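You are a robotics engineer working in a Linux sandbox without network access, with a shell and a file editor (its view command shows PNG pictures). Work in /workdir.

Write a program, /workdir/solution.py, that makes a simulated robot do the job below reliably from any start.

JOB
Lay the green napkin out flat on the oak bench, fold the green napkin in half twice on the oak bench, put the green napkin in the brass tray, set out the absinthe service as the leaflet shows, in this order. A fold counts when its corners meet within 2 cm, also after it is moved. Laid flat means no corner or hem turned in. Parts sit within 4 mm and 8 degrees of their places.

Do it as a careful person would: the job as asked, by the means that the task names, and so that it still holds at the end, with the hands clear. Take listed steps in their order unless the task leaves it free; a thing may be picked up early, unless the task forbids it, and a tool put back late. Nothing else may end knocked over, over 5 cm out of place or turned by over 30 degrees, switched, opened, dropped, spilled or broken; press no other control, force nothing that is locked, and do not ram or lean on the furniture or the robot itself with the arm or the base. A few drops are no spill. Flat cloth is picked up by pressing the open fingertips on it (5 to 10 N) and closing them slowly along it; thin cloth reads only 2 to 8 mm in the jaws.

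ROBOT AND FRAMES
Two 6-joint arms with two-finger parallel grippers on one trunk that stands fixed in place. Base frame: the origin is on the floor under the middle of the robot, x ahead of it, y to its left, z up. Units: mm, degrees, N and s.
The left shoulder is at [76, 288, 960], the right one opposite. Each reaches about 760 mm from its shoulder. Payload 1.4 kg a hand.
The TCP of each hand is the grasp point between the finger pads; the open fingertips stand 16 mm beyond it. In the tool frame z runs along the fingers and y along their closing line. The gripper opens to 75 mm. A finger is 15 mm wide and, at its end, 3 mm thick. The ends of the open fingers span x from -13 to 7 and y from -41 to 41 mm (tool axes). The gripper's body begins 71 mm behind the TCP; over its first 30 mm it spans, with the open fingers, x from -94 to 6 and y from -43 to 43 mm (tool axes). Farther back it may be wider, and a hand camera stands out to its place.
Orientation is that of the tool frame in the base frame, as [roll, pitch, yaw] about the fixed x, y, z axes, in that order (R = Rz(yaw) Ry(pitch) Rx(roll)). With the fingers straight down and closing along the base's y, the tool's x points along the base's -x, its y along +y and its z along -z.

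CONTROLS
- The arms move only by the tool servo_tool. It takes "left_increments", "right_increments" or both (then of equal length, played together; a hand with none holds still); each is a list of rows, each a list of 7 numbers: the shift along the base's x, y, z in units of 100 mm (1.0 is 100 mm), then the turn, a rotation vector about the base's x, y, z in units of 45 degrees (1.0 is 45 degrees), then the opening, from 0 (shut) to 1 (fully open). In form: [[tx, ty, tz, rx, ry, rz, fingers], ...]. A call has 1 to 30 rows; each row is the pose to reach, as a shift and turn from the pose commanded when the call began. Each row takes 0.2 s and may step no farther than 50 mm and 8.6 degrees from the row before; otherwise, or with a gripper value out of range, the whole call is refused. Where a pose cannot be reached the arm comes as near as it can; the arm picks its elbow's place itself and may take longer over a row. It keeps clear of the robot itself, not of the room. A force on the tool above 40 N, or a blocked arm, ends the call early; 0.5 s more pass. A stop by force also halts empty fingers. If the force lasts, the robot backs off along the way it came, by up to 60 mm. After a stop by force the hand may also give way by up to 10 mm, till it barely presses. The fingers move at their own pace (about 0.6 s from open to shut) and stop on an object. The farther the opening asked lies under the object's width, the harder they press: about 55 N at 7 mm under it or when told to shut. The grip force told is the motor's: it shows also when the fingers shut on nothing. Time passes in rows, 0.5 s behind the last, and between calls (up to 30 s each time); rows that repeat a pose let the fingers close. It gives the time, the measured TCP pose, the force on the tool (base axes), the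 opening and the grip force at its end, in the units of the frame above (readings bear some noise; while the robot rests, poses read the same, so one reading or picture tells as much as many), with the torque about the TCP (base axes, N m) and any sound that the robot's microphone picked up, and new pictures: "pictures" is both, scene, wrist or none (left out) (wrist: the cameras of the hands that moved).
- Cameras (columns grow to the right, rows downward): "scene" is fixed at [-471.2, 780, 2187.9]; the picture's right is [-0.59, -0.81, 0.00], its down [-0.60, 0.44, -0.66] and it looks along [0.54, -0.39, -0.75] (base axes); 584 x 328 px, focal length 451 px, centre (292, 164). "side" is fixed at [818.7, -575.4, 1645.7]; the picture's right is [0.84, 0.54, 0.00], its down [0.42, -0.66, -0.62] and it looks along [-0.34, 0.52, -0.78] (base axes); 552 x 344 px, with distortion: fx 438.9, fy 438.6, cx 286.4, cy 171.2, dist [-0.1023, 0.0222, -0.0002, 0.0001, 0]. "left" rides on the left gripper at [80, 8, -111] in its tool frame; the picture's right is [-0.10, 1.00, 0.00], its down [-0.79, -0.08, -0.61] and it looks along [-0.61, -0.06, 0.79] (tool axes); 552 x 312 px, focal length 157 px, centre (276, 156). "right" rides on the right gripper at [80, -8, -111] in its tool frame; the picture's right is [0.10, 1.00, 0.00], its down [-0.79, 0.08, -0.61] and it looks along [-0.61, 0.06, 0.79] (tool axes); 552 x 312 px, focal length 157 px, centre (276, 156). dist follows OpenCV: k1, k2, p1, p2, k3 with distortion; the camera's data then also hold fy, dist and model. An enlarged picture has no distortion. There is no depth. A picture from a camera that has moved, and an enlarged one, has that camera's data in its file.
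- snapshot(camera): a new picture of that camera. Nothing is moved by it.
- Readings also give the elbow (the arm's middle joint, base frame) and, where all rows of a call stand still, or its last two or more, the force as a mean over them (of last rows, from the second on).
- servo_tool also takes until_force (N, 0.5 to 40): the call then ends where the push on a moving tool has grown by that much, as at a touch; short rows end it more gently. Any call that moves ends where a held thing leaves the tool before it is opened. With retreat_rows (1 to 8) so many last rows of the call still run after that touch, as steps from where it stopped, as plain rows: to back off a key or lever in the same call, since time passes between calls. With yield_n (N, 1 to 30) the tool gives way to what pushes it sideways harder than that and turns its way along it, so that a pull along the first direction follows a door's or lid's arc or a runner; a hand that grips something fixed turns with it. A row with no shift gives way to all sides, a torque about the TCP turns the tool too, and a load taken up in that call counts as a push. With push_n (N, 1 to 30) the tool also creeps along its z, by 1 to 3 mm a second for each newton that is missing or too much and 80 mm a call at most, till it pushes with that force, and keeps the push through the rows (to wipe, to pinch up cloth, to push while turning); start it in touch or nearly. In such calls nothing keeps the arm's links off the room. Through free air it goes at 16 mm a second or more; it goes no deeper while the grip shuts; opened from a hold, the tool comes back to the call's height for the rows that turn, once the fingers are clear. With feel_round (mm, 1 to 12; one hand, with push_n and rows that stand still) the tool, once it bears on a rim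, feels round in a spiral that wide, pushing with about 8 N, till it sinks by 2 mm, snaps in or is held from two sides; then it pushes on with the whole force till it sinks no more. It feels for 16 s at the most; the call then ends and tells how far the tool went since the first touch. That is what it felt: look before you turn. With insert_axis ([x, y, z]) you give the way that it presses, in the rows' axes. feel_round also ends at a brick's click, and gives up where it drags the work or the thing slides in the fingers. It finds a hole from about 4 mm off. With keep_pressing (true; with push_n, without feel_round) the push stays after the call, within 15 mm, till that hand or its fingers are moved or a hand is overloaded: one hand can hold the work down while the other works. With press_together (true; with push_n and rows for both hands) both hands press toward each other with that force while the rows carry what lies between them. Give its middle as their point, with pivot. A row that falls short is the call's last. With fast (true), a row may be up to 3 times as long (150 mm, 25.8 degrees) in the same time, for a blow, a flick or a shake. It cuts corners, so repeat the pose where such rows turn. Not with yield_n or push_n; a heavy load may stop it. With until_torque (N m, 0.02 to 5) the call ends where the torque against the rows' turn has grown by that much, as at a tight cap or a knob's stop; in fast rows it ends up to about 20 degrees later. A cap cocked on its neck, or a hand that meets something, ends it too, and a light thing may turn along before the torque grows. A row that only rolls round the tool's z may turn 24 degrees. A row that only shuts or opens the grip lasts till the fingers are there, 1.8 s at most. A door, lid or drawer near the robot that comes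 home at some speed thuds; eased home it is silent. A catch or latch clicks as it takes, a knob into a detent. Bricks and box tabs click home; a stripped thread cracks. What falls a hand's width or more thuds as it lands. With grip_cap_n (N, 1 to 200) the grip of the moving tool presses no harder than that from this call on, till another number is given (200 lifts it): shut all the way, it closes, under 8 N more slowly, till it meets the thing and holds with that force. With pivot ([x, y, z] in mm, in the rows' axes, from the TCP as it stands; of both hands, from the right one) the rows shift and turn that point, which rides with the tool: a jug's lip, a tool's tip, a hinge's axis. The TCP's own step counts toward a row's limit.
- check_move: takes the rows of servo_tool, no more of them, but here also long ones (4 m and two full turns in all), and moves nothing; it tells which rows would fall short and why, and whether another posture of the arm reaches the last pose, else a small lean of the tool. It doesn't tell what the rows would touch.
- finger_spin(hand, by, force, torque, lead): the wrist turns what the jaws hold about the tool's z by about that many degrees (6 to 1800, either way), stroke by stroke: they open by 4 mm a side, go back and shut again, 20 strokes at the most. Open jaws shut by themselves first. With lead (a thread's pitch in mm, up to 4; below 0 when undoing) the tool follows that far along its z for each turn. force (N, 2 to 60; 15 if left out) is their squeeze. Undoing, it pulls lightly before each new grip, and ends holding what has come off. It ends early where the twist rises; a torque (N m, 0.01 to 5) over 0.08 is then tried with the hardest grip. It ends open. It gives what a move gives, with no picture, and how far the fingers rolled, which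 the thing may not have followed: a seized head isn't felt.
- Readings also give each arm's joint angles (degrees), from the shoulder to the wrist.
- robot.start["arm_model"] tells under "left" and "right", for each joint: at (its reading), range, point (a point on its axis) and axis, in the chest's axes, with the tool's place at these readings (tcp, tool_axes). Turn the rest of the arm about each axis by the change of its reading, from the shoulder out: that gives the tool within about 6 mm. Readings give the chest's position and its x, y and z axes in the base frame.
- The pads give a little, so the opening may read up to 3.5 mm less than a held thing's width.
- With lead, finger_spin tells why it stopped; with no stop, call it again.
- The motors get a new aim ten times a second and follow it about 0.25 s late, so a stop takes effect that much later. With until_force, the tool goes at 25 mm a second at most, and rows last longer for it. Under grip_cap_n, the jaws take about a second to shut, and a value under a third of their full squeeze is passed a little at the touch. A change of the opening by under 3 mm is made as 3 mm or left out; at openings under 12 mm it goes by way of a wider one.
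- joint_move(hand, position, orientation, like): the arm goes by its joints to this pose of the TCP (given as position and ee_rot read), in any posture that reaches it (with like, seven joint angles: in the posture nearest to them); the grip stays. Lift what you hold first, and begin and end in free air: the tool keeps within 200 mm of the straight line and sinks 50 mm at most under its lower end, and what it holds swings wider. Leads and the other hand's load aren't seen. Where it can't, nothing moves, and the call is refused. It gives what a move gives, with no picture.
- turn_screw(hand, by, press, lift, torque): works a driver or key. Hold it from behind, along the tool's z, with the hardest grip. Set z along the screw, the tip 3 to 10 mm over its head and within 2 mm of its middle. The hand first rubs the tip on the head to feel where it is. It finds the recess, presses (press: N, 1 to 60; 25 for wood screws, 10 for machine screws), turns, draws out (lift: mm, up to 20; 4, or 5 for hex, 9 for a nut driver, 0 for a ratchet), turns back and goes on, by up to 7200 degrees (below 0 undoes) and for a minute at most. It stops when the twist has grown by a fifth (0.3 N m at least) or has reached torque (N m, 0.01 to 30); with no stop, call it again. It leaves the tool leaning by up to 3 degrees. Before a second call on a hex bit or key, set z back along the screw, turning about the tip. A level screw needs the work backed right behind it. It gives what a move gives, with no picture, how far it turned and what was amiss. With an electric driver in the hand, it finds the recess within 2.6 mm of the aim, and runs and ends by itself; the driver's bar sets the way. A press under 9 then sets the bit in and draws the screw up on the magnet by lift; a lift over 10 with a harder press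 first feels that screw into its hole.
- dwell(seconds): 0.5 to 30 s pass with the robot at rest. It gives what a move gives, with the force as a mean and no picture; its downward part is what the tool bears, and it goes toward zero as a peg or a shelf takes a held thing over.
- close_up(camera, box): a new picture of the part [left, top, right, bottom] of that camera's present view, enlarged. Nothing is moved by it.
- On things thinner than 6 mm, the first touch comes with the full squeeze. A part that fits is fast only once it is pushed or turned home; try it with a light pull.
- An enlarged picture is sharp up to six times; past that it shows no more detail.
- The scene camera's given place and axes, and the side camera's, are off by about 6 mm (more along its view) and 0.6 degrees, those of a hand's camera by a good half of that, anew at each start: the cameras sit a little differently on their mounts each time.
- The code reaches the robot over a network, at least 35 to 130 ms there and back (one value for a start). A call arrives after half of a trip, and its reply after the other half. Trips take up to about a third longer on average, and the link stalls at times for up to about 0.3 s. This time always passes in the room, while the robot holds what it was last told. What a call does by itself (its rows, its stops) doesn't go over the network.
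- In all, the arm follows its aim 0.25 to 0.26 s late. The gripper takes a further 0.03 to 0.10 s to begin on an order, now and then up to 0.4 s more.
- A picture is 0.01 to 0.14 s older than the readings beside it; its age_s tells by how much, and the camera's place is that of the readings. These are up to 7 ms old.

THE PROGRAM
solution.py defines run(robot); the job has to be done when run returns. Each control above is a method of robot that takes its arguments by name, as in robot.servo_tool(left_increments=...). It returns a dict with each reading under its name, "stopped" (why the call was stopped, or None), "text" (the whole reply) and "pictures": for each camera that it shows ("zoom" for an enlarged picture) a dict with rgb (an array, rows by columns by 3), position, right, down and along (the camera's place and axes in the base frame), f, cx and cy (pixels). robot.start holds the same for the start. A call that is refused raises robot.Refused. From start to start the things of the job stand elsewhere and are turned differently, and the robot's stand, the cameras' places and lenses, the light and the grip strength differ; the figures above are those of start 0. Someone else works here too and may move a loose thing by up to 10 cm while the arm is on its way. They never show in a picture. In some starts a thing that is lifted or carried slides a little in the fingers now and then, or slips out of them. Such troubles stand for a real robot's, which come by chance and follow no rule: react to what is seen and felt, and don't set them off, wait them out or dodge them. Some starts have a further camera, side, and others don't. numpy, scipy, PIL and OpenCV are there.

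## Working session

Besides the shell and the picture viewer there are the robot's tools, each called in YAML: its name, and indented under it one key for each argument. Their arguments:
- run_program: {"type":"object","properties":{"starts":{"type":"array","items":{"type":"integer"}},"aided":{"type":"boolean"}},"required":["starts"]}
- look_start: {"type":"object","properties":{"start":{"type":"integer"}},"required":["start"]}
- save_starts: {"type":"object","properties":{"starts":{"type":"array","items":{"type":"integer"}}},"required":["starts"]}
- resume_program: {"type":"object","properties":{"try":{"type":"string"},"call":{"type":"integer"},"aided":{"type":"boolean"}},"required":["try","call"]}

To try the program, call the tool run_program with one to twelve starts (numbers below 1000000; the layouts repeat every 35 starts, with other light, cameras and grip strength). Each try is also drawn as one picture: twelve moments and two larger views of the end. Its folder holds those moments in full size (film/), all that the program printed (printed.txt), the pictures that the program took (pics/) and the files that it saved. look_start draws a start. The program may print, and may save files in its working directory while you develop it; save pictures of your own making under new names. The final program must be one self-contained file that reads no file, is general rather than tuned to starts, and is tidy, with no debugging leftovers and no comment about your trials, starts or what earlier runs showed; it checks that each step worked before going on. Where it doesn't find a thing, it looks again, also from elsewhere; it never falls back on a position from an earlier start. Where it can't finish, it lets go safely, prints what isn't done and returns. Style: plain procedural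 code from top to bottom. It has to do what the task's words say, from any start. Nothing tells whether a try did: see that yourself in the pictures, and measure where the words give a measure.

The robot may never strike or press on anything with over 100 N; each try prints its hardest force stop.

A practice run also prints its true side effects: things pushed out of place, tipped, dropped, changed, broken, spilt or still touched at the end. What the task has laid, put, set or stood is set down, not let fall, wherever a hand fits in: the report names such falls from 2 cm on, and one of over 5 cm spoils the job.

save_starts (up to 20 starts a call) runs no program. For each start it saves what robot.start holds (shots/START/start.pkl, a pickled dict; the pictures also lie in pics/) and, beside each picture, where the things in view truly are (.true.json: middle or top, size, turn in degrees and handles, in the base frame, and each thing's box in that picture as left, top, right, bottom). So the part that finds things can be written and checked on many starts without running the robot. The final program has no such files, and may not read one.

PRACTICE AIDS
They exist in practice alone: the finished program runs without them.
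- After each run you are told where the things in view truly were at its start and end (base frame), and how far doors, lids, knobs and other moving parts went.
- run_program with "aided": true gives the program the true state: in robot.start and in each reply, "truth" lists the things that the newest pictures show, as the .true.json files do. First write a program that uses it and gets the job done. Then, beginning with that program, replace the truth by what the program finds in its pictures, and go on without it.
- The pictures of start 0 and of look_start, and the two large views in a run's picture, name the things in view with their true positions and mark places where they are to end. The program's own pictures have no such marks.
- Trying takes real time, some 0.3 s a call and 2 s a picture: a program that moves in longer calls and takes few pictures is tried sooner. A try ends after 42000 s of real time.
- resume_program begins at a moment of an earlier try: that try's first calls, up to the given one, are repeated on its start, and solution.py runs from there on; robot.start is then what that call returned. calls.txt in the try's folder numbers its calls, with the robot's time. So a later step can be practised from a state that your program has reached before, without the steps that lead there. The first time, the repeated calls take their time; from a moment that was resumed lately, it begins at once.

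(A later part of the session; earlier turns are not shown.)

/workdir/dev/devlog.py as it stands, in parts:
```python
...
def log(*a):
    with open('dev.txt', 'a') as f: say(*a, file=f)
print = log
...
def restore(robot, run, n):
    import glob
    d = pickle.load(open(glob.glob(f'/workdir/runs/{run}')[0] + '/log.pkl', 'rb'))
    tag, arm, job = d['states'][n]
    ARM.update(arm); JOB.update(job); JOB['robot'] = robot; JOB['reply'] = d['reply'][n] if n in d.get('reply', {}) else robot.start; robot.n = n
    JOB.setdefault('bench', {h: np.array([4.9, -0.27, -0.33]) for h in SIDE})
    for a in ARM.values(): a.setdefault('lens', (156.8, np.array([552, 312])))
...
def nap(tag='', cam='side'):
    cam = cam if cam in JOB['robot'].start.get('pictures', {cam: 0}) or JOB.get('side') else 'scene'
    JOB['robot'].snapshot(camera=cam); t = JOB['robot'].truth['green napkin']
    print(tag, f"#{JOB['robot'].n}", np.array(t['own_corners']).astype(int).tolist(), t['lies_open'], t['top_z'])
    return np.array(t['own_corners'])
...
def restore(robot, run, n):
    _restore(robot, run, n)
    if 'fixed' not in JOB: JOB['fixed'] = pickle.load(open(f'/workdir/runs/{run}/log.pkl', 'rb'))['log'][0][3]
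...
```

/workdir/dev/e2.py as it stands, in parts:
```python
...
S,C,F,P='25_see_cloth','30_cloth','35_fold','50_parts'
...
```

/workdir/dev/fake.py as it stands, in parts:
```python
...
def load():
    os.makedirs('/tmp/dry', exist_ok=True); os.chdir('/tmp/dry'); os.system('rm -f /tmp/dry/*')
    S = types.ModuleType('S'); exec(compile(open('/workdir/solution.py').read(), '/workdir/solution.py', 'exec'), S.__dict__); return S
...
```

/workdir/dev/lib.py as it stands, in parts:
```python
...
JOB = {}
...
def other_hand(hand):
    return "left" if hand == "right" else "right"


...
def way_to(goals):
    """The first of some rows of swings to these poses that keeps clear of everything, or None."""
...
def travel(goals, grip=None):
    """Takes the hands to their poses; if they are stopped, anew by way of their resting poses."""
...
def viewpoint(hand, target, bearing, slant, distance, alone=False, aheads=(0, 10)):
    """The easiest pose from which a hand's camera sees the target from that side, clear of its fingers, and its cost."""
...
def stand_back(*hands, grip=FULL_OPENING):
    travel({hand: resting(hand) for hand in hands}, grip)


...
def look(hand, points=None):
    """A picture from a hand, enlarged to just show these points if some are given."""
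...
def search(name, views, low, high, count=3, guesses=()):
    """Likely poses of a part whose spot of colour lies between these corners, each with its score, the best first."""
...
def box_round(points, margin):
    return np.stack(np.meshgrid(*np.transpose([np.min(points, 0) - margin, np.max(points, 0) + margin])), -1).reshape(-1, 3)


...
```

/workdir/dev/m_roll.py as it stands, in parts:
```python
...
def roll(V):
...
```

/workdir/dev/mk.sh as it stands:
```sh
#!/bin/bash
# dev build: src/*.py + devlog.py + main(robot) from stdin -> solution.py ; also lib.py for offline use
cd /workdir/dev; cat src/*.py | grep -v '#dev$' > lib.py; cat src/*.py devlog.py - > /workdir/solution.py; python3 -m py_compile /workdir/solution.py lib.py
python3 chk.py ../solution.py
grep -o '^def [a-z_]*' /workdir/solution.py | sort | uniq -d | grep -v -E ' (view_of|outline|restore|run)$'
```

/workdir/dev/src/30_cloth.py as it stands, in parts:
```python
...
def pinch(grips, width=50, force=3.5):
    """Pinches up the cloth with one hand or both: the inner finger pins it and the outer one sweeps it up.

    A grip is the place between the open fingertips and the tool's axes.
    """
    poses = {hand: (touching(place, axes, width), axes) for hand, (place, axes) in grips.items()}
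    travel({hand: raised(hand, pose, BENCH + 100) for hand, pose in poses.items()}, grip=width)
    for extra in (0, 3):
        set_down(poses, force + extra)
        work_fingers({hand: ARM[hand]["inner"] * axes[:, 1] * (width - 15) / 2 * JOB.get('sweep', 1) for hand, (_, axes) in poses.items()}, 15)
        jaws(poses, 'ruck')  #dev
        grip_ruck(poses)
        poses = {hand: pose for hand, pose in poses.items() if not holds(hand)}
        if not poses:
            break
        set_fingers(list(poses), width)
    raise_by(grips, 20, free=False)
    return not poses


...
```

View /workdir/view/z.png

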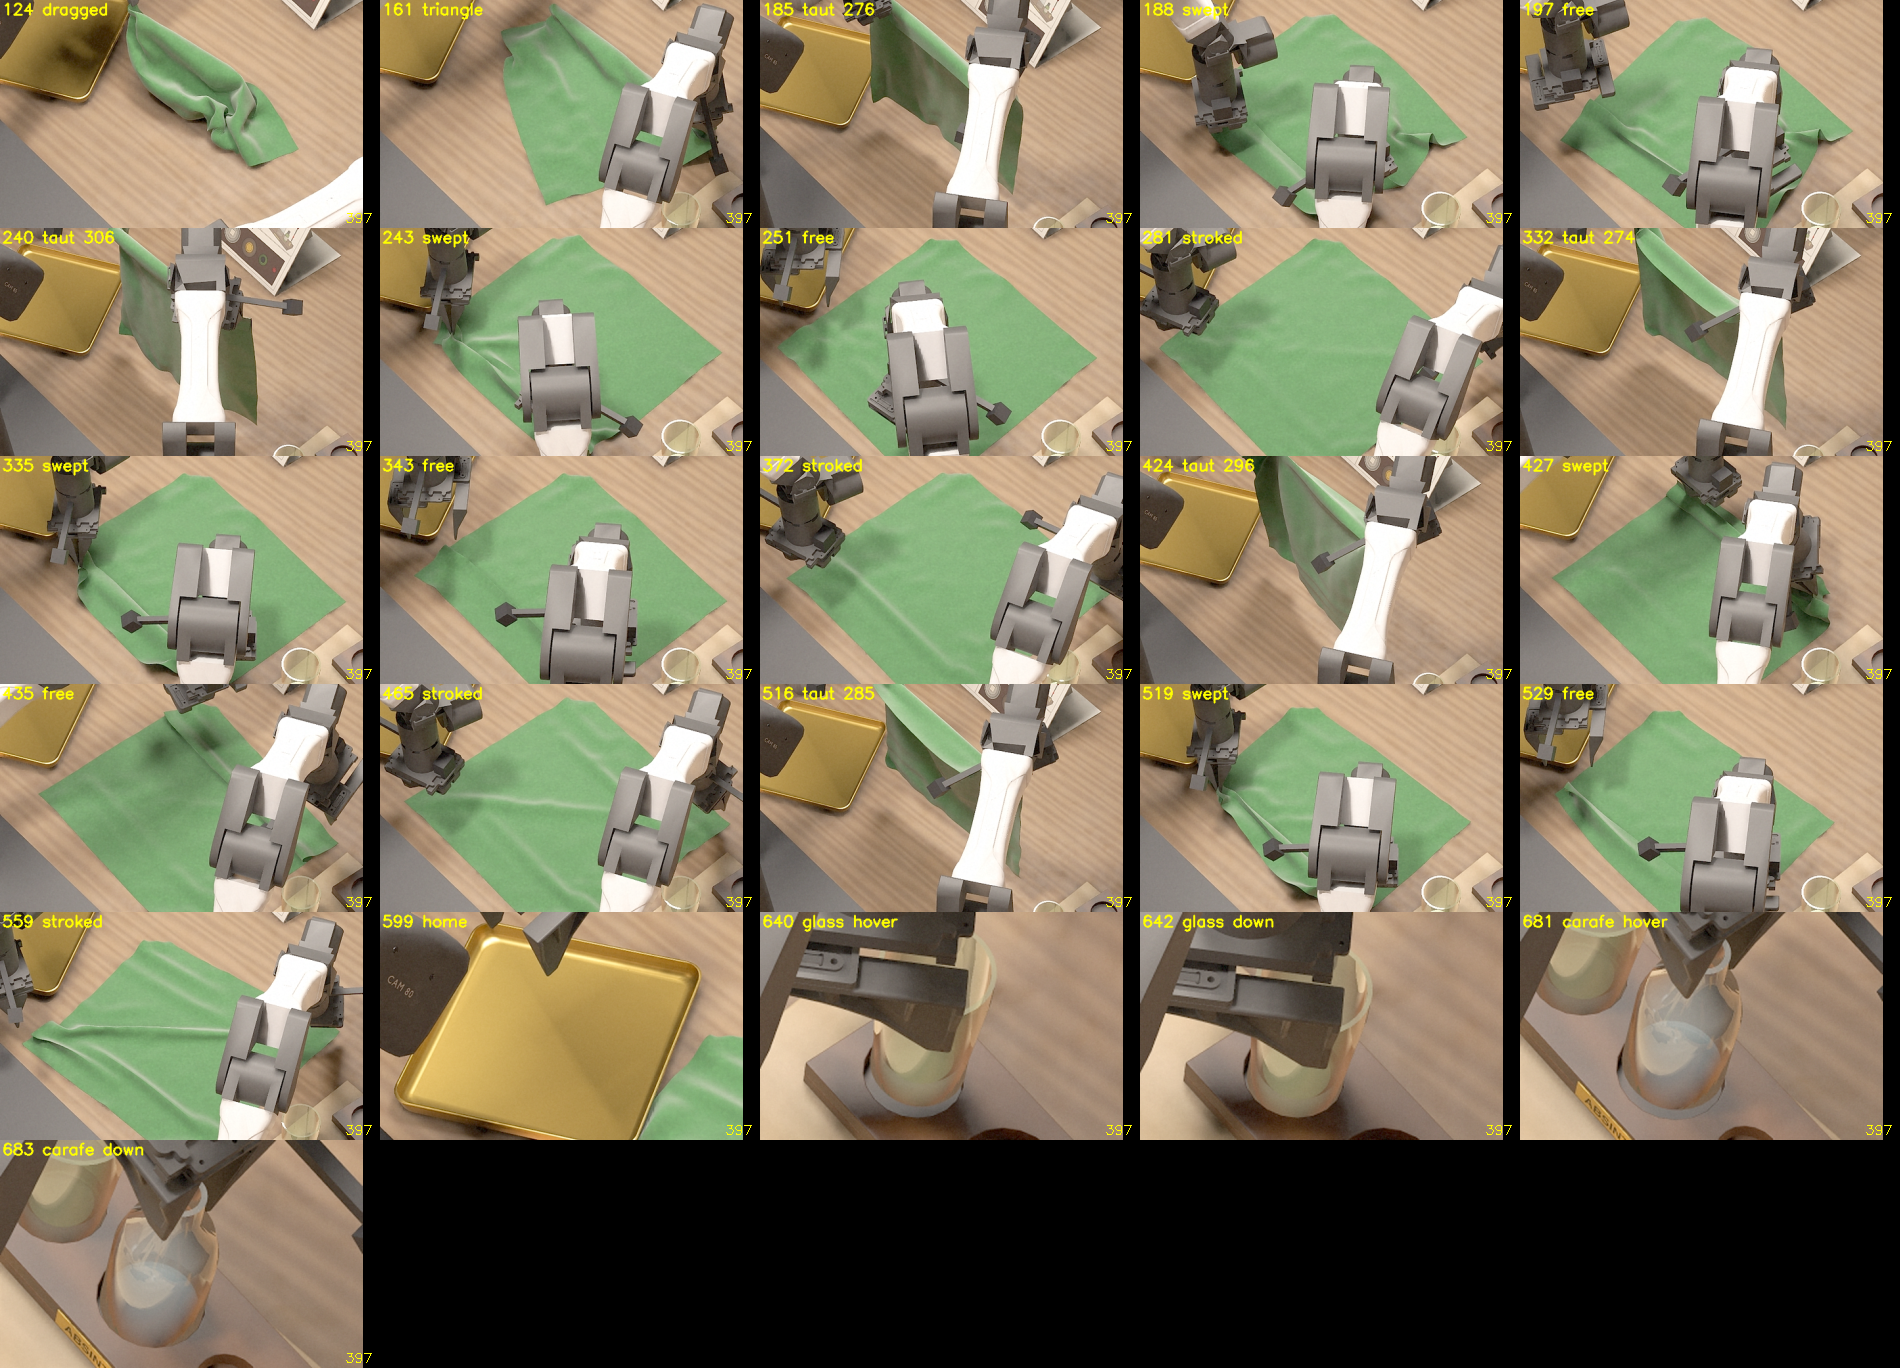

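```bash
cd /workdir; ls
```

```text
__pycache__
dev
pics
runs
shots
solution.py
start0
view
```

```bash
cd /workdir/dev; grep -E '^taut|^swept|^free|^stroked|mark' ../runs/102_start397/dev.txt | cut -c1-150 | head -40; echo; grep -E 'pass|mark|sides' ../runs/102_start412/dev.txt | tail -22 | cut -c1-120
```

```text
== mark cal call 49 t=98.0 real 248
== mark clear_bench call 83 t=175.6 real 319
== mark parked call 106 t=232.6 real 369
== mark dragged call 124 t=282.6 real 445
taut 380 #156 [[349, 32, 796], [368, -84, 1020], [401, 203, 909], [412, 346, 934]] 0.18 1075.0
== mark triangle call 161 t=365.7 real 692
taut 276 #185 [[396, 275, 1087], [412, -37, 1081], [424, -54, 803], [371, 280, 817]] 0.13 1130.0
swept #188 [[303, 272, 736], [318, -65, 736], [578, -66, 736], [565, 271, 736]] 0.77 770.0
free #197 [[238, 250, 736], [290, -115, 736], [593, -64, 736], [551, 274, 736]] 0.86 767.0
== mark free call 197 t=449.8 real 954
taut 306 #240 [[387, 282, 1081], [406, -47, 1081], [425, -65, 804], [383, 280, 798]] 0.09 1126.0
swept #243 [[284, 273, 736], [291, -61, 736], [614, -66, 736], [586, 272, 736]] 0.86 760.0
free #251 [[237, 307, 736], [226, -62, 736], [600, -67, 736], [576, 275, 736]] 0.97 748.0
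== mark free call 251 t=573.9 real 1185
stroked #281 [[239, 304, 736], [229, -63, 736], [602, -79, 736], [576, 274, 736]] 0.98 748.0
taut 274 #332 [[393, 238, 1097], [403, -31, 1090], [419, -92, 825], [388, 246, 821]] 0.18 1137.0
swept #335 [[306, 231, 736], [304, -44, 736], [587, -98, 736], [579, 247, 740]] 0.82 767.0
free #343 [[257, 288, 736], [256, -82, 737], [590, -98, 736], [579, 246, 739]] 0.91 751.0
== mark free call 343 t=790.2 real 1555
stroked #372 [[245, 292, 736], [239, -78, 738], [609, -92, 736], [583, 251, 741]] 0.98 746.0
taut 296 #424 [[420, 291, 805], [367, -68, 818], [403, -25, 1089], [381, 257, 1090]] 0.13 1132.0
swept #427 [[251, 287, 736], [253, -86, 737], [551, -52, 747], [525, 263, 739]] 0.81 763.0
free #435 [[274, 299, 736], [254, -76, 737], [558, -108, 738], [585, 241, 736]] 0.87 752.0
== mark free call 435 t=1007.0 real 1970
stroked #465 [[248, 303, 736], [243, -71, 736], [599, -96, 738], [590, 248, 739]] 0.96 745.0
taut 285 #516 [[405, 255, 1111], [404, -32, 1092], [427, -72, 820], [408, 278, 852]] 0.2 1147.0
swept #519 [[324, 253, 747], [311, -43, 744], [580, -71, 738], [533, 280, 736]] 0.72 772.0
free #529 [[265, 288, 736], [253, -78, 736], [560, -54, 738], [508, 295, 736]] 0.79 765.0
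== mark free call 529 t=1223.6 real 2387
stroked #559 [[227, 282, 738], [255, -76, 736], [617, -57, 738], [514, 278, 737]] 0.85 753.0
== mark stow_napkin call 582 t=1356.9 real 2528
== mark return_tray call 598 t=1397.3 real 2562
== mark set_out_service call 923 t=1989.8 real 3191

   sides [359. 375. 373. 359.] diag [528. 509.] h [ 0. 11.  4.  0.]
   sides [360. 375. 373. 359.] diag [528. 509.] h [ 0. 11.  4.  0.]
   sides [358. 373. 373. 360.] diag [530. 504.] h [ 0. 11.  4.  0.]
== pass 40 pair -1.0 7.40378520923411
   sides [323. 362. 319. 363.] diag [500. 468.] h [ 0. 11.  5.  0.]
== mark free call 722 t=1618.7 real 2516
   sides [357. 374. 369. 358.] diag [522. 509.] h [ 0. 10.  5.  0.]
   sides [359. 373. 372. 360.] diag [531. 504.] h [ 0. 10.  4.  0.]
   sides [360. 374. 371. 361.] diag [527. 510.] h [ 0. 11.  4.  0.]
   sides [361. 375. 372. 360.] diag [527. 510.] h [ 0. 11.  4.  0.]
== mark flat call 860 t=1938.1 real 2845
== mark pinched call 880 t=1973.4 real 2949
== mark strip call 884 t=1986.5 real 3010
== mark rolling call 891 t=2011.9 real 3098
== mark rolled call 913 t=2064.6 real 3277
== mark quarter call 917 t=2071.2 real 3284
== mark took call 945 t=2137.3 real 3391
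== mark towed call 951 t=2154.6 real 3451
== mark towed call 966 t=2184.9 real 3498
== mark stow_napkin call 977 t=2211.8 real 3518
== mark return_tray call 993 t=2248.1 real 3551
== mark set_out_service call 1403 t=2992.8 real 4267
```

```bash
cd /workdir/dev; cat > t_first.py <<'E'
import glob,re,sys
for pat in sys.argv[1:]:
  for d in sorted(glob.glob('../runs/'+pat+'*')):
    try: L=open(d+'/dev.txt').read().split('\n')
    except: continue
    idx=[i for i,l in enumerate(L) if l.startswith('== pass') or l.startswith('== mark flat')]+[len(L)]
    if len(idx)<2: continue
    seg=L[idx[0]:idx[1]]
    s=[l.strip() for l in seg if l.strip().startswith('sides')]
    t=[l.split()[1] for l in seg if l.startswith('taut')]
    f=[l.split()[-2] for l in seg if l.startswith(('free','stroked'))]
    print(d[8:], 'dr',sum(l.startswith('dragged') for l in seg), t, f[:1],f[-1:], len(s), re.sub(r'[.\[\]]','',s[-1]) if s else '', 'FLAT' if idx[1]<len(L) and 'mark flat' in L[idx[1]] else '')
E
python3 t_first.py 100 101 102
```

```text
100_start350 dr 1 ['376', '295'] ['0.83'] ['0.99'] 3 sides 372 376 378 371 diag 529 529 h 0 1 0 7 FLAT
100_start351 dr 1 ['352', '288'] ['0.77'] ['0.86'] 3 sides 308 297 348 352 diag 440 479 h  0  0 10  0 
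100_start352 dr 1 ['354', '280'] ['0.83'] ['0.98'] 4 sides 372 375 373 371 diag 524 531 h  0  1 13  2 FLAT
100_start353 dr 1 ['370', '285'] ['0.92'] ['0.99'] 4 sides 375 375 376 374 diag 531 530 h 0 0 6 1 FLAT
100_start354 dr 1 ['349', '185'] ['0.73'] ['0.84'] 2 sides 296 358 368 350 diag 535 426 h 0 0 0 0 
100_start355 dr 1 ['371', '281'] ['0.83'] ['0.84'] 3 sides 313 328 331 352 diag 465 471 h 0 1 0 0 
100_start356 dr 1 ['374', '282'] ['0.87'] ['1.0'] 4 sides 375 375 375 373 diag 532 528 h 0 2 7 0 FLAT
100_start357 dr 1 ['372', '280'] ['0.94'] ['1.0'] 3 sides 377 375 378 373 diag 532 531 h 1 0 0 0 FLAT
100_start358 dr 1 ['350', '360'] ['0.63'] ['0.63'] 1 sides 325 156 307 263 diag 159 469 h  1 -1  0  0 
100_start359 dr 1 ['370', '279'] ['0.86'] ['0.99'] 3 sides 375 373 377 373 diag 530 529 h 0 0 0 1 FLAT
100_start360 dr 1 ['351', '238'] ['0.49'] ['0.49'] 1 sides 119 250 314 205 diag 193 367 h 0 2 2 0 
100_start365 dr 1 ['354', '273'] ['0.91'] ['1.0'] 3 sides 376 377 377 374 diag 533 531 h 0 1 0 3 FLAT
101_start370 dr 1 ['365', '285'] ['0.92'] ['1.0'] 6 sides 378 377 374 374 diag 531 533 h 0 1 0 0 FLAT
101_start371 dr 2 [] ['0.28'] ['0.28'] 1 sides  87 140 175  28 diag  65 177 h 0 0 4 0 
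101_start372 dr 1 ['375', '262'] ['0.89'] ['0.98'] 2 sides 325 372 375 352 diag 535 468 h 0 0 0 0 
101_start373 dr 1 ['325', '277'] ['0.82'] ['0.88'] 6 sides 299 333 371 372 diag 478 490 h 0 0 0 2 
101_start374 dr 2 ['330', '279'] ['0.73'] ['0.73'] 1 sides 332 325 165 271 diag 356 395 h 0 4 0 0 
101_start375 dr 1 ['377', '263'] ['0.92'] ['1.0'] 3 sides 376 376 377 374 diag 534 529 h 2 0 0 0 FLAT
101_start376 dr 1 ['349', '197'] ['0.74'] ['0.74'] 1 sides 262 371 290 275 diag 409 435 h 12  0  0  0 
101_start377 dr 1 ['351', '288'] ['0.82'] ['0.89'] 2 sides 325 334 361 366 diag 528 448 h 0 0 0 0 
101_start378 dr 1 ['369', '274'] ['0.95'] ['1.0'] 5 sides 377 376 377 376 diag 533 530 h 0 1 0 0 FLAT
101_start379 dr 2 ['378', '281'] ['0.8'] ['0.99'] 5 sides 376 372 374 373 diag 531 527 h 0 1 0 5 FLAT
101_start380 dr 1 ['329', '256'] ['0.57'] ['0.57'] 1 sides 291 351 334 203 diag 470 321 h  5  6  0 24 
101_start381 dr 2 ['299', '275'] ['0.92'] ['0.99'] 3 sides 371 374 375 372 diag 530 525 h 0 1 0 5 FLAT
102_start396 dr 1 ['304', '282'] ['0.77'] ['0.85'] 4 sides 361 353 312 364 diag 490 492 h 0 1 0 0 
102_start397 dr 1 ['380', '276'] ['0.86'] ['0.86'] 1 sides 314 369 307 341 diag 474 468 h 0 0 0 0 
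102_start398 dr 1 ['374', '301'] ['0.84'] ['0.99'] 4 sides 375 373 374 371 diag 530 525 h 0 0 0 1 FLAT
102_start399 dr 2 ['323', '193'] ['0.6'] ['0.6'] 1 sides 270 283 277 270 diag 437 332 h 28  0  0  0 
102_start401 dr 1 ['374', '297'] ['0.93'] ['1.0'] 3 sides 377 375 377 376 diag 533 531 h 0 0 3 0 FLAT
102_start402 dr 1 ['373', '284'] ['0.96'] ['1.0'] 4 sides 376 375 374 375 diag 531 530 h 0 5 5 0 FLAT
102_start403 dr 1 ['355', '261'] ['0.88'] ['0.96'] 2 sides 320 366 375 337 diag 531 452 h 0 0 4 0 
102_start404 dr 1 ['353', '281'] ['0.84'] ['0.86'] 4 sides 303 360 366 346 diag 488 483 h 7 0 0 0 
102_start408 dr 1 ['395', '285'] ['0.86'] ['0.99'] 3 sides 376 374 377 375 diag 533 529 h 2 0 0 0 FLAT
102_start412 dr 1 ['373', '298'] ['0.94'] ['0.99'] 8 sides 358 376 374 358 diag 527 510 h  0 12  4  0 
102_start417 dr 1 ['389', '279'] ['0.93'] ['0.98'] 5 sides 376 374 377 373 diag 528 532 h 0 0 0 0 FLAT
102_start419 dr 1 ['371', '300'] ['0.94'] ['1.0'] 5 sides 374 374 377 375 diag 529 531 h 0 1 0 0 FLAT
```

```bash
cd /workdir/dev; cat > t_first2.py <<'E'
import glob,re,sys,pickle,numpy as np
np.set_printoptions(linewidth=200,suppress=True,precision=0)
for pat in sys.argv[1:]:
  for d in sorted(glob.glob('../runs/'+pat+'*')):
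    try: L=open(d+'/dev.txt').read().split('\n'); P=pickle.load(open(d+'/log.pkl','rb'))
    except: continue
    idx=[i for i,l in enumerate(L) if l.startswith('== pass') or l.startswith('== mark flat')]+[len(L)]
    seg=L[idx[0]:idx[1]]
    T=[l for l in seg if l.startswith('taut')]
    if len(T)<2: continue
    t0=[t for t in P['log'][0][2]['truth'] if t['name']=='green napkin'][0]; c0=np.array(t0['own_corners'])
    n=int(T[0].split()[2][1:]); c=np.array(eval(re.search(r'\[\[.*\]\]',T[0])[0])); h=np.array(P['log'][n][2]['orders']['left'][2][0])-[0,0,16]
    c2=np.array(eval(re.search(r'\[\[.*\]\]',T[1])[0]))
    b=[l.split()[1] for l in seg if l.strip().startswith('bite')]
    v=c0[2]-c0[1]
    print(d[17:], 'yaw %4.0f'%np.degrees(np.arctan2(v[1],v[0])), np.linalg.norm(c0-np.roll(c0,1,0),axis=1), b, T[0].split()[1], 'drop',h[2]-c[2:,2], T[1].split()[1], 1114-c2[:,2], 'FLAT' if idx[1]<len(L) and 'mark flat' in L[idx[1]] else '')
E
python3 t_first2.py 100 101 102
```

```text
350 yaw   88 [133. 130. 133. 138.] ['1.7'] 376 drop [135. 150.] 295 [ 21  49 311 324] FLAT
351 yaw   84 [136. 129. 149. 117.] ['1.7'] 352 drop [129. 124.] 288 [ 19  45 307 325] 
352 yaw   88 [133. 130. 133. 138.] ['1.7'] 354 drop [144. 125.] 280 [ 24  48 298 298] FLAT
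353 yaw   88 [133. 130. 133. 138.] ['1.6'] 370 drop [145. 123.] 285 [ 13  55 324 316] FLAT
354 yaw   88 [133. 130. 133. 138.] ['1.6'] 349 drop [148. 134.] 185 [ 26  32 292 308] 
355 yaw   88 [133. 130. 133. 138.] ['1.8'] 371 drop [130. 128.] 281 [ 21  48 308 300] 
356 yaw   88 [133. 130. 133. 138.] ['1.7'] 374 drop [137. 131.] 282 [ 12  50 306 294] FLAT
357 yaw   88 [133. 130. 133. 138.] ['0.0', '1.5'] 372 drop [144. 140.] 280 [ 11  46 310 302] FLAT
358 yaw   88 [133. 130. 133. 138.] ['1.7'] 350 drop [161. 153.] 360 [122  41 228  17] 
359 yaw   88 [133. 130. 133. 138.] ['1.8'] 370 drop [145. 130.] 279 [ 15  51 309 333] FLAT
360 yaw   88 [133. 130. 133. 138.] ['0.0', '2.0'] 351 drop [138. 118.] 238 [192  49 264 182] 
365 yaw   88 [133. 130. 133. 138.] ['1.4'] 354 drop [117. 134.] 273 [ 18  40 292 329] FLAT
370 yaw   88 [133. 130. 133. 138.] ['1.7'] 365 drop [123. 120.] 285 [ 38  49 301 329] FLAT
372 yaw   88 [133. 130. 133. 138.] ['1.7'] 375 drop [140. 147.] 262 [ 25  29 307 303] 
373 yaw   86 [121. 129. 132. 127.] ['0.0', '0.0', '1.5'] 325 drop [144. 156.] 277 [ 13  50 304 291] 
374 yaw   88 [133. 130. 133. 138.] ['1.8'] 330 drop [133. 125.] 279 [ 33  75 239 289] 
375 yaw   88 [133. 130. 133. 138.] ['1.6'] 377 drop [147. 131.] 263 [ 22  69 336 298] FLAT
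376 yaw   88 [133. 130. 133. 138.] ['1.8'] 349 drop [149. 125.] 197 [ 19  43 292 269] 
377 yaw   88 [133. 130. 133. 138.] ['1.4'] 351 drop [125. 146.] 288 [ 10  29 296 285] 
378 yaw   88 [133. 130. 133. 138.] ['2.0'] 369 drop [143. 123.] 274 [ 35  43 318 329] FLAT
379 yaw   88 [133. 130. 133. 138.] ['1.5'] 378 drop [137. 147.] 281 [ 12  24 303 294] FLAT
380 yaw   85 [135. 130. 145. 115.] ['1.5'] 329 drop [151. 137.] 256 [ 26  31 293 190] 
381 yaw   88 [130. 129. 129. 134.] ['1.5'] 299 drop [115. 141.] 275 [ 27  54 285 330] FLAT
396 yaw   84 [136. 129. 150. 113.] ['0.0', '1.6'] 304 drop [141. 165.] 282 [ 27  24 307 287] 
397 yaw   88 [133. 130. 133. 138.] ['1.8'] 380 drop [155. 130.] 276 [ 27  33 311 297] 
398 yaw   88 [133. 130. 133. 138.] ['1.5'] 374 drop [119. 151.] 301 [  6  20 306 315] FLAT
399 yaw   88 [133. 130. 133. 138.] ['1.5'] 323 drop [156. 147.] 193 [ 31  92 313 306] 
401 yaw   88 [133. 130. 133. 138.] ['1.5'] 374 drop [123. 148.] 297 [  7  50 308 316] FLAT
402 yaw   88 [133. 130. 133. 138.] ['1.8'] 373 drop [137. 132.] 284 [ 34  28 305 327] FLAT
403 yaw   84 [134. 129. 149. 115.] ['1.8'] 355 drop [148. 116.] 261 [ 28  34 321 297] 
404 yaw   88 [132. 129. 134. 138.] ['4.3'] 353 drop [136. 114.] 281 [ 18  20 324 292] 
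408 yaw   86 [121. 129. 132. 127.] ['0.7'] 395 drop [135. 145.] 285 [ 28  20 309 296] FLAT
412 yaw   88 [133. 130. 133. 138.] ['1.6'] 373 drop [135. 122.] 298 [  3  22 302 312] 
417 yaw   88 [133. 130. 133. 138.] ['1.6'] 389 drop [152. 152.] 279 [ 19  34 320 294] FLAT
419 yaw   88 [133. 130. 133. 138.] ['1.8'] 371 drop [130. 125.] 300 [ 33  26 297 330] FLAT
```

```bash
cd /workdir; rm -f view/z.png; ls shots | head -3; ls runs/102_start397/pics | wc -l; ls runs/102_start397/pics | head -70 | tr '\n' ' '
```

```text
0
1
10
520
000_left.json 000_left.png 000_right.json 000_right.png 000_scene.json 000_scene.png 000_side.json 000_side.png 003_left.json 003_left.png 004_right.json 004_right.png 006_left.json 006_left.png 007_right.json 007_right.png 010_left.json 010_left.png 011_right.json 011_right.png 013_left.json 013_left.png 014_right.json 014_right.png 017_left.json 017_left.png 018_right.json 018_right.png 020_left.json 020_left.png 021_right.json 021_right.png 024_left.json 024_left.png 025_right.json 025_right.png 027_left.json 027_left.png 028_right.json 028_right.png 031_left.json 031_left.png 032_right.json 032_right.png 034_left.json 034_left.png 035_right.json 035_right.png 038_left.json 038_left.png 039_right.json 039_right.png 041_left.json 041_left.png 042_right.json 042_right.png 046_right.json 046_right.png 049_right.json 049_right.png 051_right.json 051_right.png 054_right.json 054_right.png 056_right.json 056_right.png 059_right.json 059_right.png 062_zoom.json 062_zoom.png 
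```

```bash
cd /workdir/dev; grep -n -A14 -E "^def (glide|shift|raise_by|inspect|viewpoint|pointing|move|easiest|set_fingers|look|box_round)\(" src/*.py | grep -v '^--' | cut -d- -f3- | cut -c1-190 | awk 'NF' | head -150
```

```text
src/00_head.py:60:def pointing(yaw=0.0, lean=0.0, lean_to=None):
    """Tool axes: fingers down and closing across `yaw`, their tips leant out towards `lean_to`."""
    axis = along((yaw if lean_to is None else lean_to) - 90)
    return turn(axis * lean) @ turn(Z * yaw) @ np.diag([-1.0, 1.0, -1.0])
src/10_arm.py:246:def move(hand, *stops, step=35, grip=None, **options):
    """Straight lines through stops, each a place or a (place, axes) pair."""
    path = [ARM[hand]["aim"]]
    for stop in stops:
        path += line(path[-1], stop if isinstance(stop, tuple) else (np.asarray(stop, float), path[-1][1]), step)
    return follow({hand: path[1:]}, grip, **options)
def settle(hand, margin=1.0, tries=4):
    """Brings the joints that stuck short of the aim up to it anew, from above. Returns the miss."""
    goal = joints(hand, *ARM[hand]["aim"])
    for _ in range(tries):
        q = true_joints(hand)
        effect = slopes(hand, q) * (goal - q) * np.array([1, 1, 1, 1.2, 1.2, 1.2])[:, None]
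        if length(effect.sum(1)) < margin:
src/10_arm.py:269:def set_fingers(hands, opening, rows=1, **options):
    """Opens or shuts the fingers over so many rows while the arms keep their orders."""
    hands = [hands] if isinstance(hands, str) else hands
    return send({hand: [ARM[hand]["order"]] * rows for hand in hands},
                {hand: list(np.linspace(ARM[hand]["grip"], opening, rows + 1)[1:]) for hand in hands}, **options)
# Balls, each a middle in the tool's axes and a radius, that cover the hand but for its fingertips.
HAND_BALLS = np.array([[-44, 0, -235, 84], [-44, 0, -166, 62], [-44, 0, -112, 42], [30, 0, -135, 22], [85, 0, -118, 30]]
                      + [[x, y, z, radius] for y in (-30, 30) for x, z, radius in ((-78, -87, 22), (-44, -87, 24), (-10, -87, 22), (-55, -55, 18),
                                                                                  (-20, -50, 24), (-12, -20, 18))], float)
def balls(hand, place, axes):
    """Balls that cover the hand, the forearm and the upper arm near the elbow."""
src/15_plan.py:27:def easiest(wishes, start):
    """Poses at the wished places, turned away from the wished axes only as far as reach and room demand, and their cost."""
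    def poses(spins):
        return {hand: (place, turn(spin) @ axes) for (hand, (place, axes)), spin in zip(wishes.items(), spins.reshape(-1, 3))}
    def faults(spins):
        both = {**{hand: ARM[hand]["aim"] for hand in SIDE}, **poses(spins)}
        q = np.array([joints(hand, *both[hand]) - ARM[hand]["offset"] for hand in wishes])
        tight = np.maximum(0, np.maximum(RANGE[:, 0] + [6, 6, 34, 6, 6, 6] - q, q - RANGE[:, 1] + 6))
        return np.r_[(spins.reshape(-1, 3) / [14, 14, 7]).ravel(), tight.ravel(), max(0, 16 - clearance(both)) / 1.5]
    def solve(first):
        spins = np.concatenate([turn_of(first[hand] @ axes.T) for hand, (_, axes) in wishes.items()])
        return least_squares(faults, spins + 0.01, x_scale=10, ftol=0.002, max_nfev=25)
src/15_plan.py:119:def glide(poses, step=35, **options):
    """Takes the hands together along straight lines to their poses."""
    count = max(len(line(ARM[hand]["aim"], pose, step)) for hand, pose in poses.items())
    return follow({hand: line(ARM[hand]["aim"], pose, step, count) for hand, pose in poses.items()}, **options)
src/15_plan.py:125:def shift(ways, step=35, **options):
    return glide({hand: (ARM[hand]["aim"][0] + way, ARM[hand]["aim"][1]) for hand, way in ways.items()}, step, **options)
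src/15_plan.py:129:def raise_by(hands, height, step=35, **options):
    return shift({hand: height * Z for hand in hands}, step, **options)
src/15_plan.py:133:def viewpoint(hand, target, bearing, slant, distance, alone=False, aheads=(0, 10)):
    """The easiest pose from which a hand's camera sees the target from that side, clear of its fingers, and its cost."""
    ray = -(np.sin(np.radians(slant)) * along(bearing) + np.cos(np.radians(slant)) * Z)
    base = turn(slant * along(bearing + 90)) @ pointing()
    best = None
    for roll in range(0, 360, 20):
        for ahead in aheads:
            axes = turn(roll * ray) @ base @ turn(ahead * Y)
            pose = target - distance * ray - axes @ ARM[hand]["mount"][0], axes
            cost = strain(hand, *pose, alone) + length(joints(hand, *pose) - joints(hand, *ARM[hand]["aim"])) / 30
            if best is None or cost < best[1]:
                best = pose, cost
    return best
src/15_plan.py:152:def inspect(hand, points, count=3, slant=25, distance=300, first=None):
    """Enlarged pictures of these points from sides that lie as far apart as the arm can reach."""
    target = (np.min(points, axis=0) + np.max(points, axis=0)) / 2
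    home = heading(SHOULDER[hand] - target) if first is None else first
    options = {side: viewpoint(hand, target, home + side, slant, distance) for side in range(-100, 101, 25)}
    limit = max(30, sorted(cost for _, cost in options.values())[count - 1])
    sides = [side for side, (_, cost) in options.items() if cost <= limit]
    views = []
    for k in np.linspace(0, len(sides) - 1, count).round().astype(int) if count > 1 else [np.argmin(np.abs(sides))]:
        side = next((side for side in sorted(options, key=lambda side: abs(side - sides[k]) + max(0, options[side][1] - limit)) if way_to({hand: options[side][0]})), None)
        if side is not None:
            travel({hand: options.pop(side)[0]}, FULL_OPENING)
        views.append(look(hand, points))
    return views
src/20_cam.py:20:def look(hand, points=None):
    """A picture from a hand, enlarged to just show these points if some are given."""
    robot = JOB["robot"]
    if points is None:
        return view_of(hand, robot.snapshot(camera=hand)["pictures"][hand])
    f, size = ARM[hand]["lens"]
    place, axes = camera_pose(hand, true_joints(hand), ARM[hand]["mount_error"])
    pixels = project(dict(place=place, axes=axes, f=f, centre=size / 2), points)
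    half = np.clip(np.ptp(pixels, axis=0) / 2, size / 12, size / 2)
    middle = np.clip((pixels.min(0) + pixels.max(0)) / 2, half, size - half)
    return view_of(hand, robot.close_up(camera=hand, box=[*(middle - half).tolist(), *(middle + half).tolist()])["pictures"]["zoom"])
def project(view, points):
    local = (np.asarray(points, float) - view["place"]) @ view["axes"]
src/45_find_parts.py:31:def box_round(points, margin):
    return np.stack(np.meshgrid(*np.transpose([np.min(points, 0) - margin, np.max(points, 0) + margin])), -1).reshape(-1, 3)
def note(name, pose):
    """Keeps in mind where a thing is, with all that is on it, and sets the posts that the arms keep clear of."""
    things = JOB["things"]
    things[name] = pose
    for fixture, (owner, place) in FIXTURES.items():
        if owner == name:
            note(fixture, within(pose, place))
    for part in JOB["seated"]:
        if SEATS[part][0] == name:
            note(part, seat_of(part))
    JOB["posts"] = list(JOB["others"])
```

```bash
cd /workdir/dev; sed -i "s/ \* JOB.get('sweep', 1)//" src/30_cloth.py; sed -i "/heap = heap and not JOB.get('high')/d" src/30_cloth.py
cat > m_h1.py <<'E'
def main(robot):
    restore(robot, '102_start397', 106)
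    c = np.array(JOB['heap']) + 25 * Z; k = 0
    for hand, bearings in (('left', (180, 130, 90, 40)), ('right', (-150, -110, -70))):
        stand_back(other_hand(hand))
        for b, s in [(b, 42) for b in bearings] + [(180, 5)] * (hand == 'left'):
            pose, cost = viewpoint(hand, c, b, s, 260)
            if cost < 150 and way_to({hand: pose}):
                travel({hand: pose}, 75)
                im = look(hand, box_round([c], 75))['rgb']; im = (255 * (im / 255.) ** .7).astype(np.uint8)
                cv2.putText(im, f"from {b} {s}", (3, 26), 0, .9, (255, 255, 0), 2); cv2.imwrite(f"j{robot.n:04d}.jpg", im[..., ::-1])
    nap('heap')
E
./mk.sh < m_h1.py
```

```text
(no output)
```

resume_program:
  try: "102_start397"
  call: 106
  aided: true

```text
start 397: the program ran to its end; ended at 265 s after 17 calls; force stops 0; side effects: none; picture: runs/103_start397/film.png
truly, at the start (base frame, mm): green napkin middle [499.0, 104.0, 758.0], its own corners [[436.0, 115.0, 736.0], [488.0, -4.0, 736.0], [492.0, 109.0, 806.0], [510.0, 226.0, 736.0]], 18% lying open; oak bench top [587.0, 220.0, 735.0], turned -90.0 degrees; linen tray top [393.0, 393.0, 739.0], turned -65.0 degrees; walnut serving plank middle [502.0, -284.0, 766.0], turned -98.0 degrees; reservoir glass middle [402.0, -166.0, 789.0], turned -92.0 degrees; small carafe middle [385.0, -250.0, 800.0], turned -136.0 degrees; absinthe miniature middle [267.0, -246.0, 784.0], turned 146.0 degrees; dripper bowl middle [288.0, -116.0, 754.0], turned -153.0 degrees; absinthe sugar cube middle [359.0, -334.0, 752.0], turned -178.0 degrees; carafe stopper middle [252.0, -350.0, 759.0], turned -88.0 degrees; stirrer middle [351.0, -371.0, 803.0], turned -92.0 degrees; absinthe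 board middle [384.0, -260.0, 753.0], turned -92.0 degrees; brass tray middle [393.0, 393.0, 746.0], turned -65.0 degrees
truly, at the end (base frame, mm): green napkin middle [499.0, 104.0, 758.0], its own corners [[436.0, 115.0, 736.0], [488.0, -4.0, 736.0], [492.0, 109.0, 806.0], [510.0, 226.0, 736.0]], 18% lying open; oak bench top [587.0, 220.0, 735.0], turned -90.0 degrees; linen tray top [369.0, 480.0, 739.0], turned -61.0 degrees; walnut serving plank middle [502.0, -284.0, 766.0], turned -98.0 degrees; reservoir glass middle [402.0, -166.0, 789.0], turned -92.0 degrees; small carafe middle [385.0, -250.0, 800.0], turned -136.0 degrees; absinthe miniature middle [267.0, -246.0, 784.0], turned 146.0 degrees; dripper bowl middle [314.0, -185.0, 756.0], turned 166.0 degrees; absinthe sugar cube middle [359.0, -334.0, 752.0], turned -178.0 degrees; carafe stopper middle [252.0, -350.0, 759.0], turned -88.0 degrees; stirrer middle [350.0, -371.0, 803.0], turned -92.0 degrees; brass tray middle [369.0, 480.0, 746.0], turned -61.0 degrees; absinthe board middle [384.0, -260.0, 753.0], turned -92.0 degrees
```

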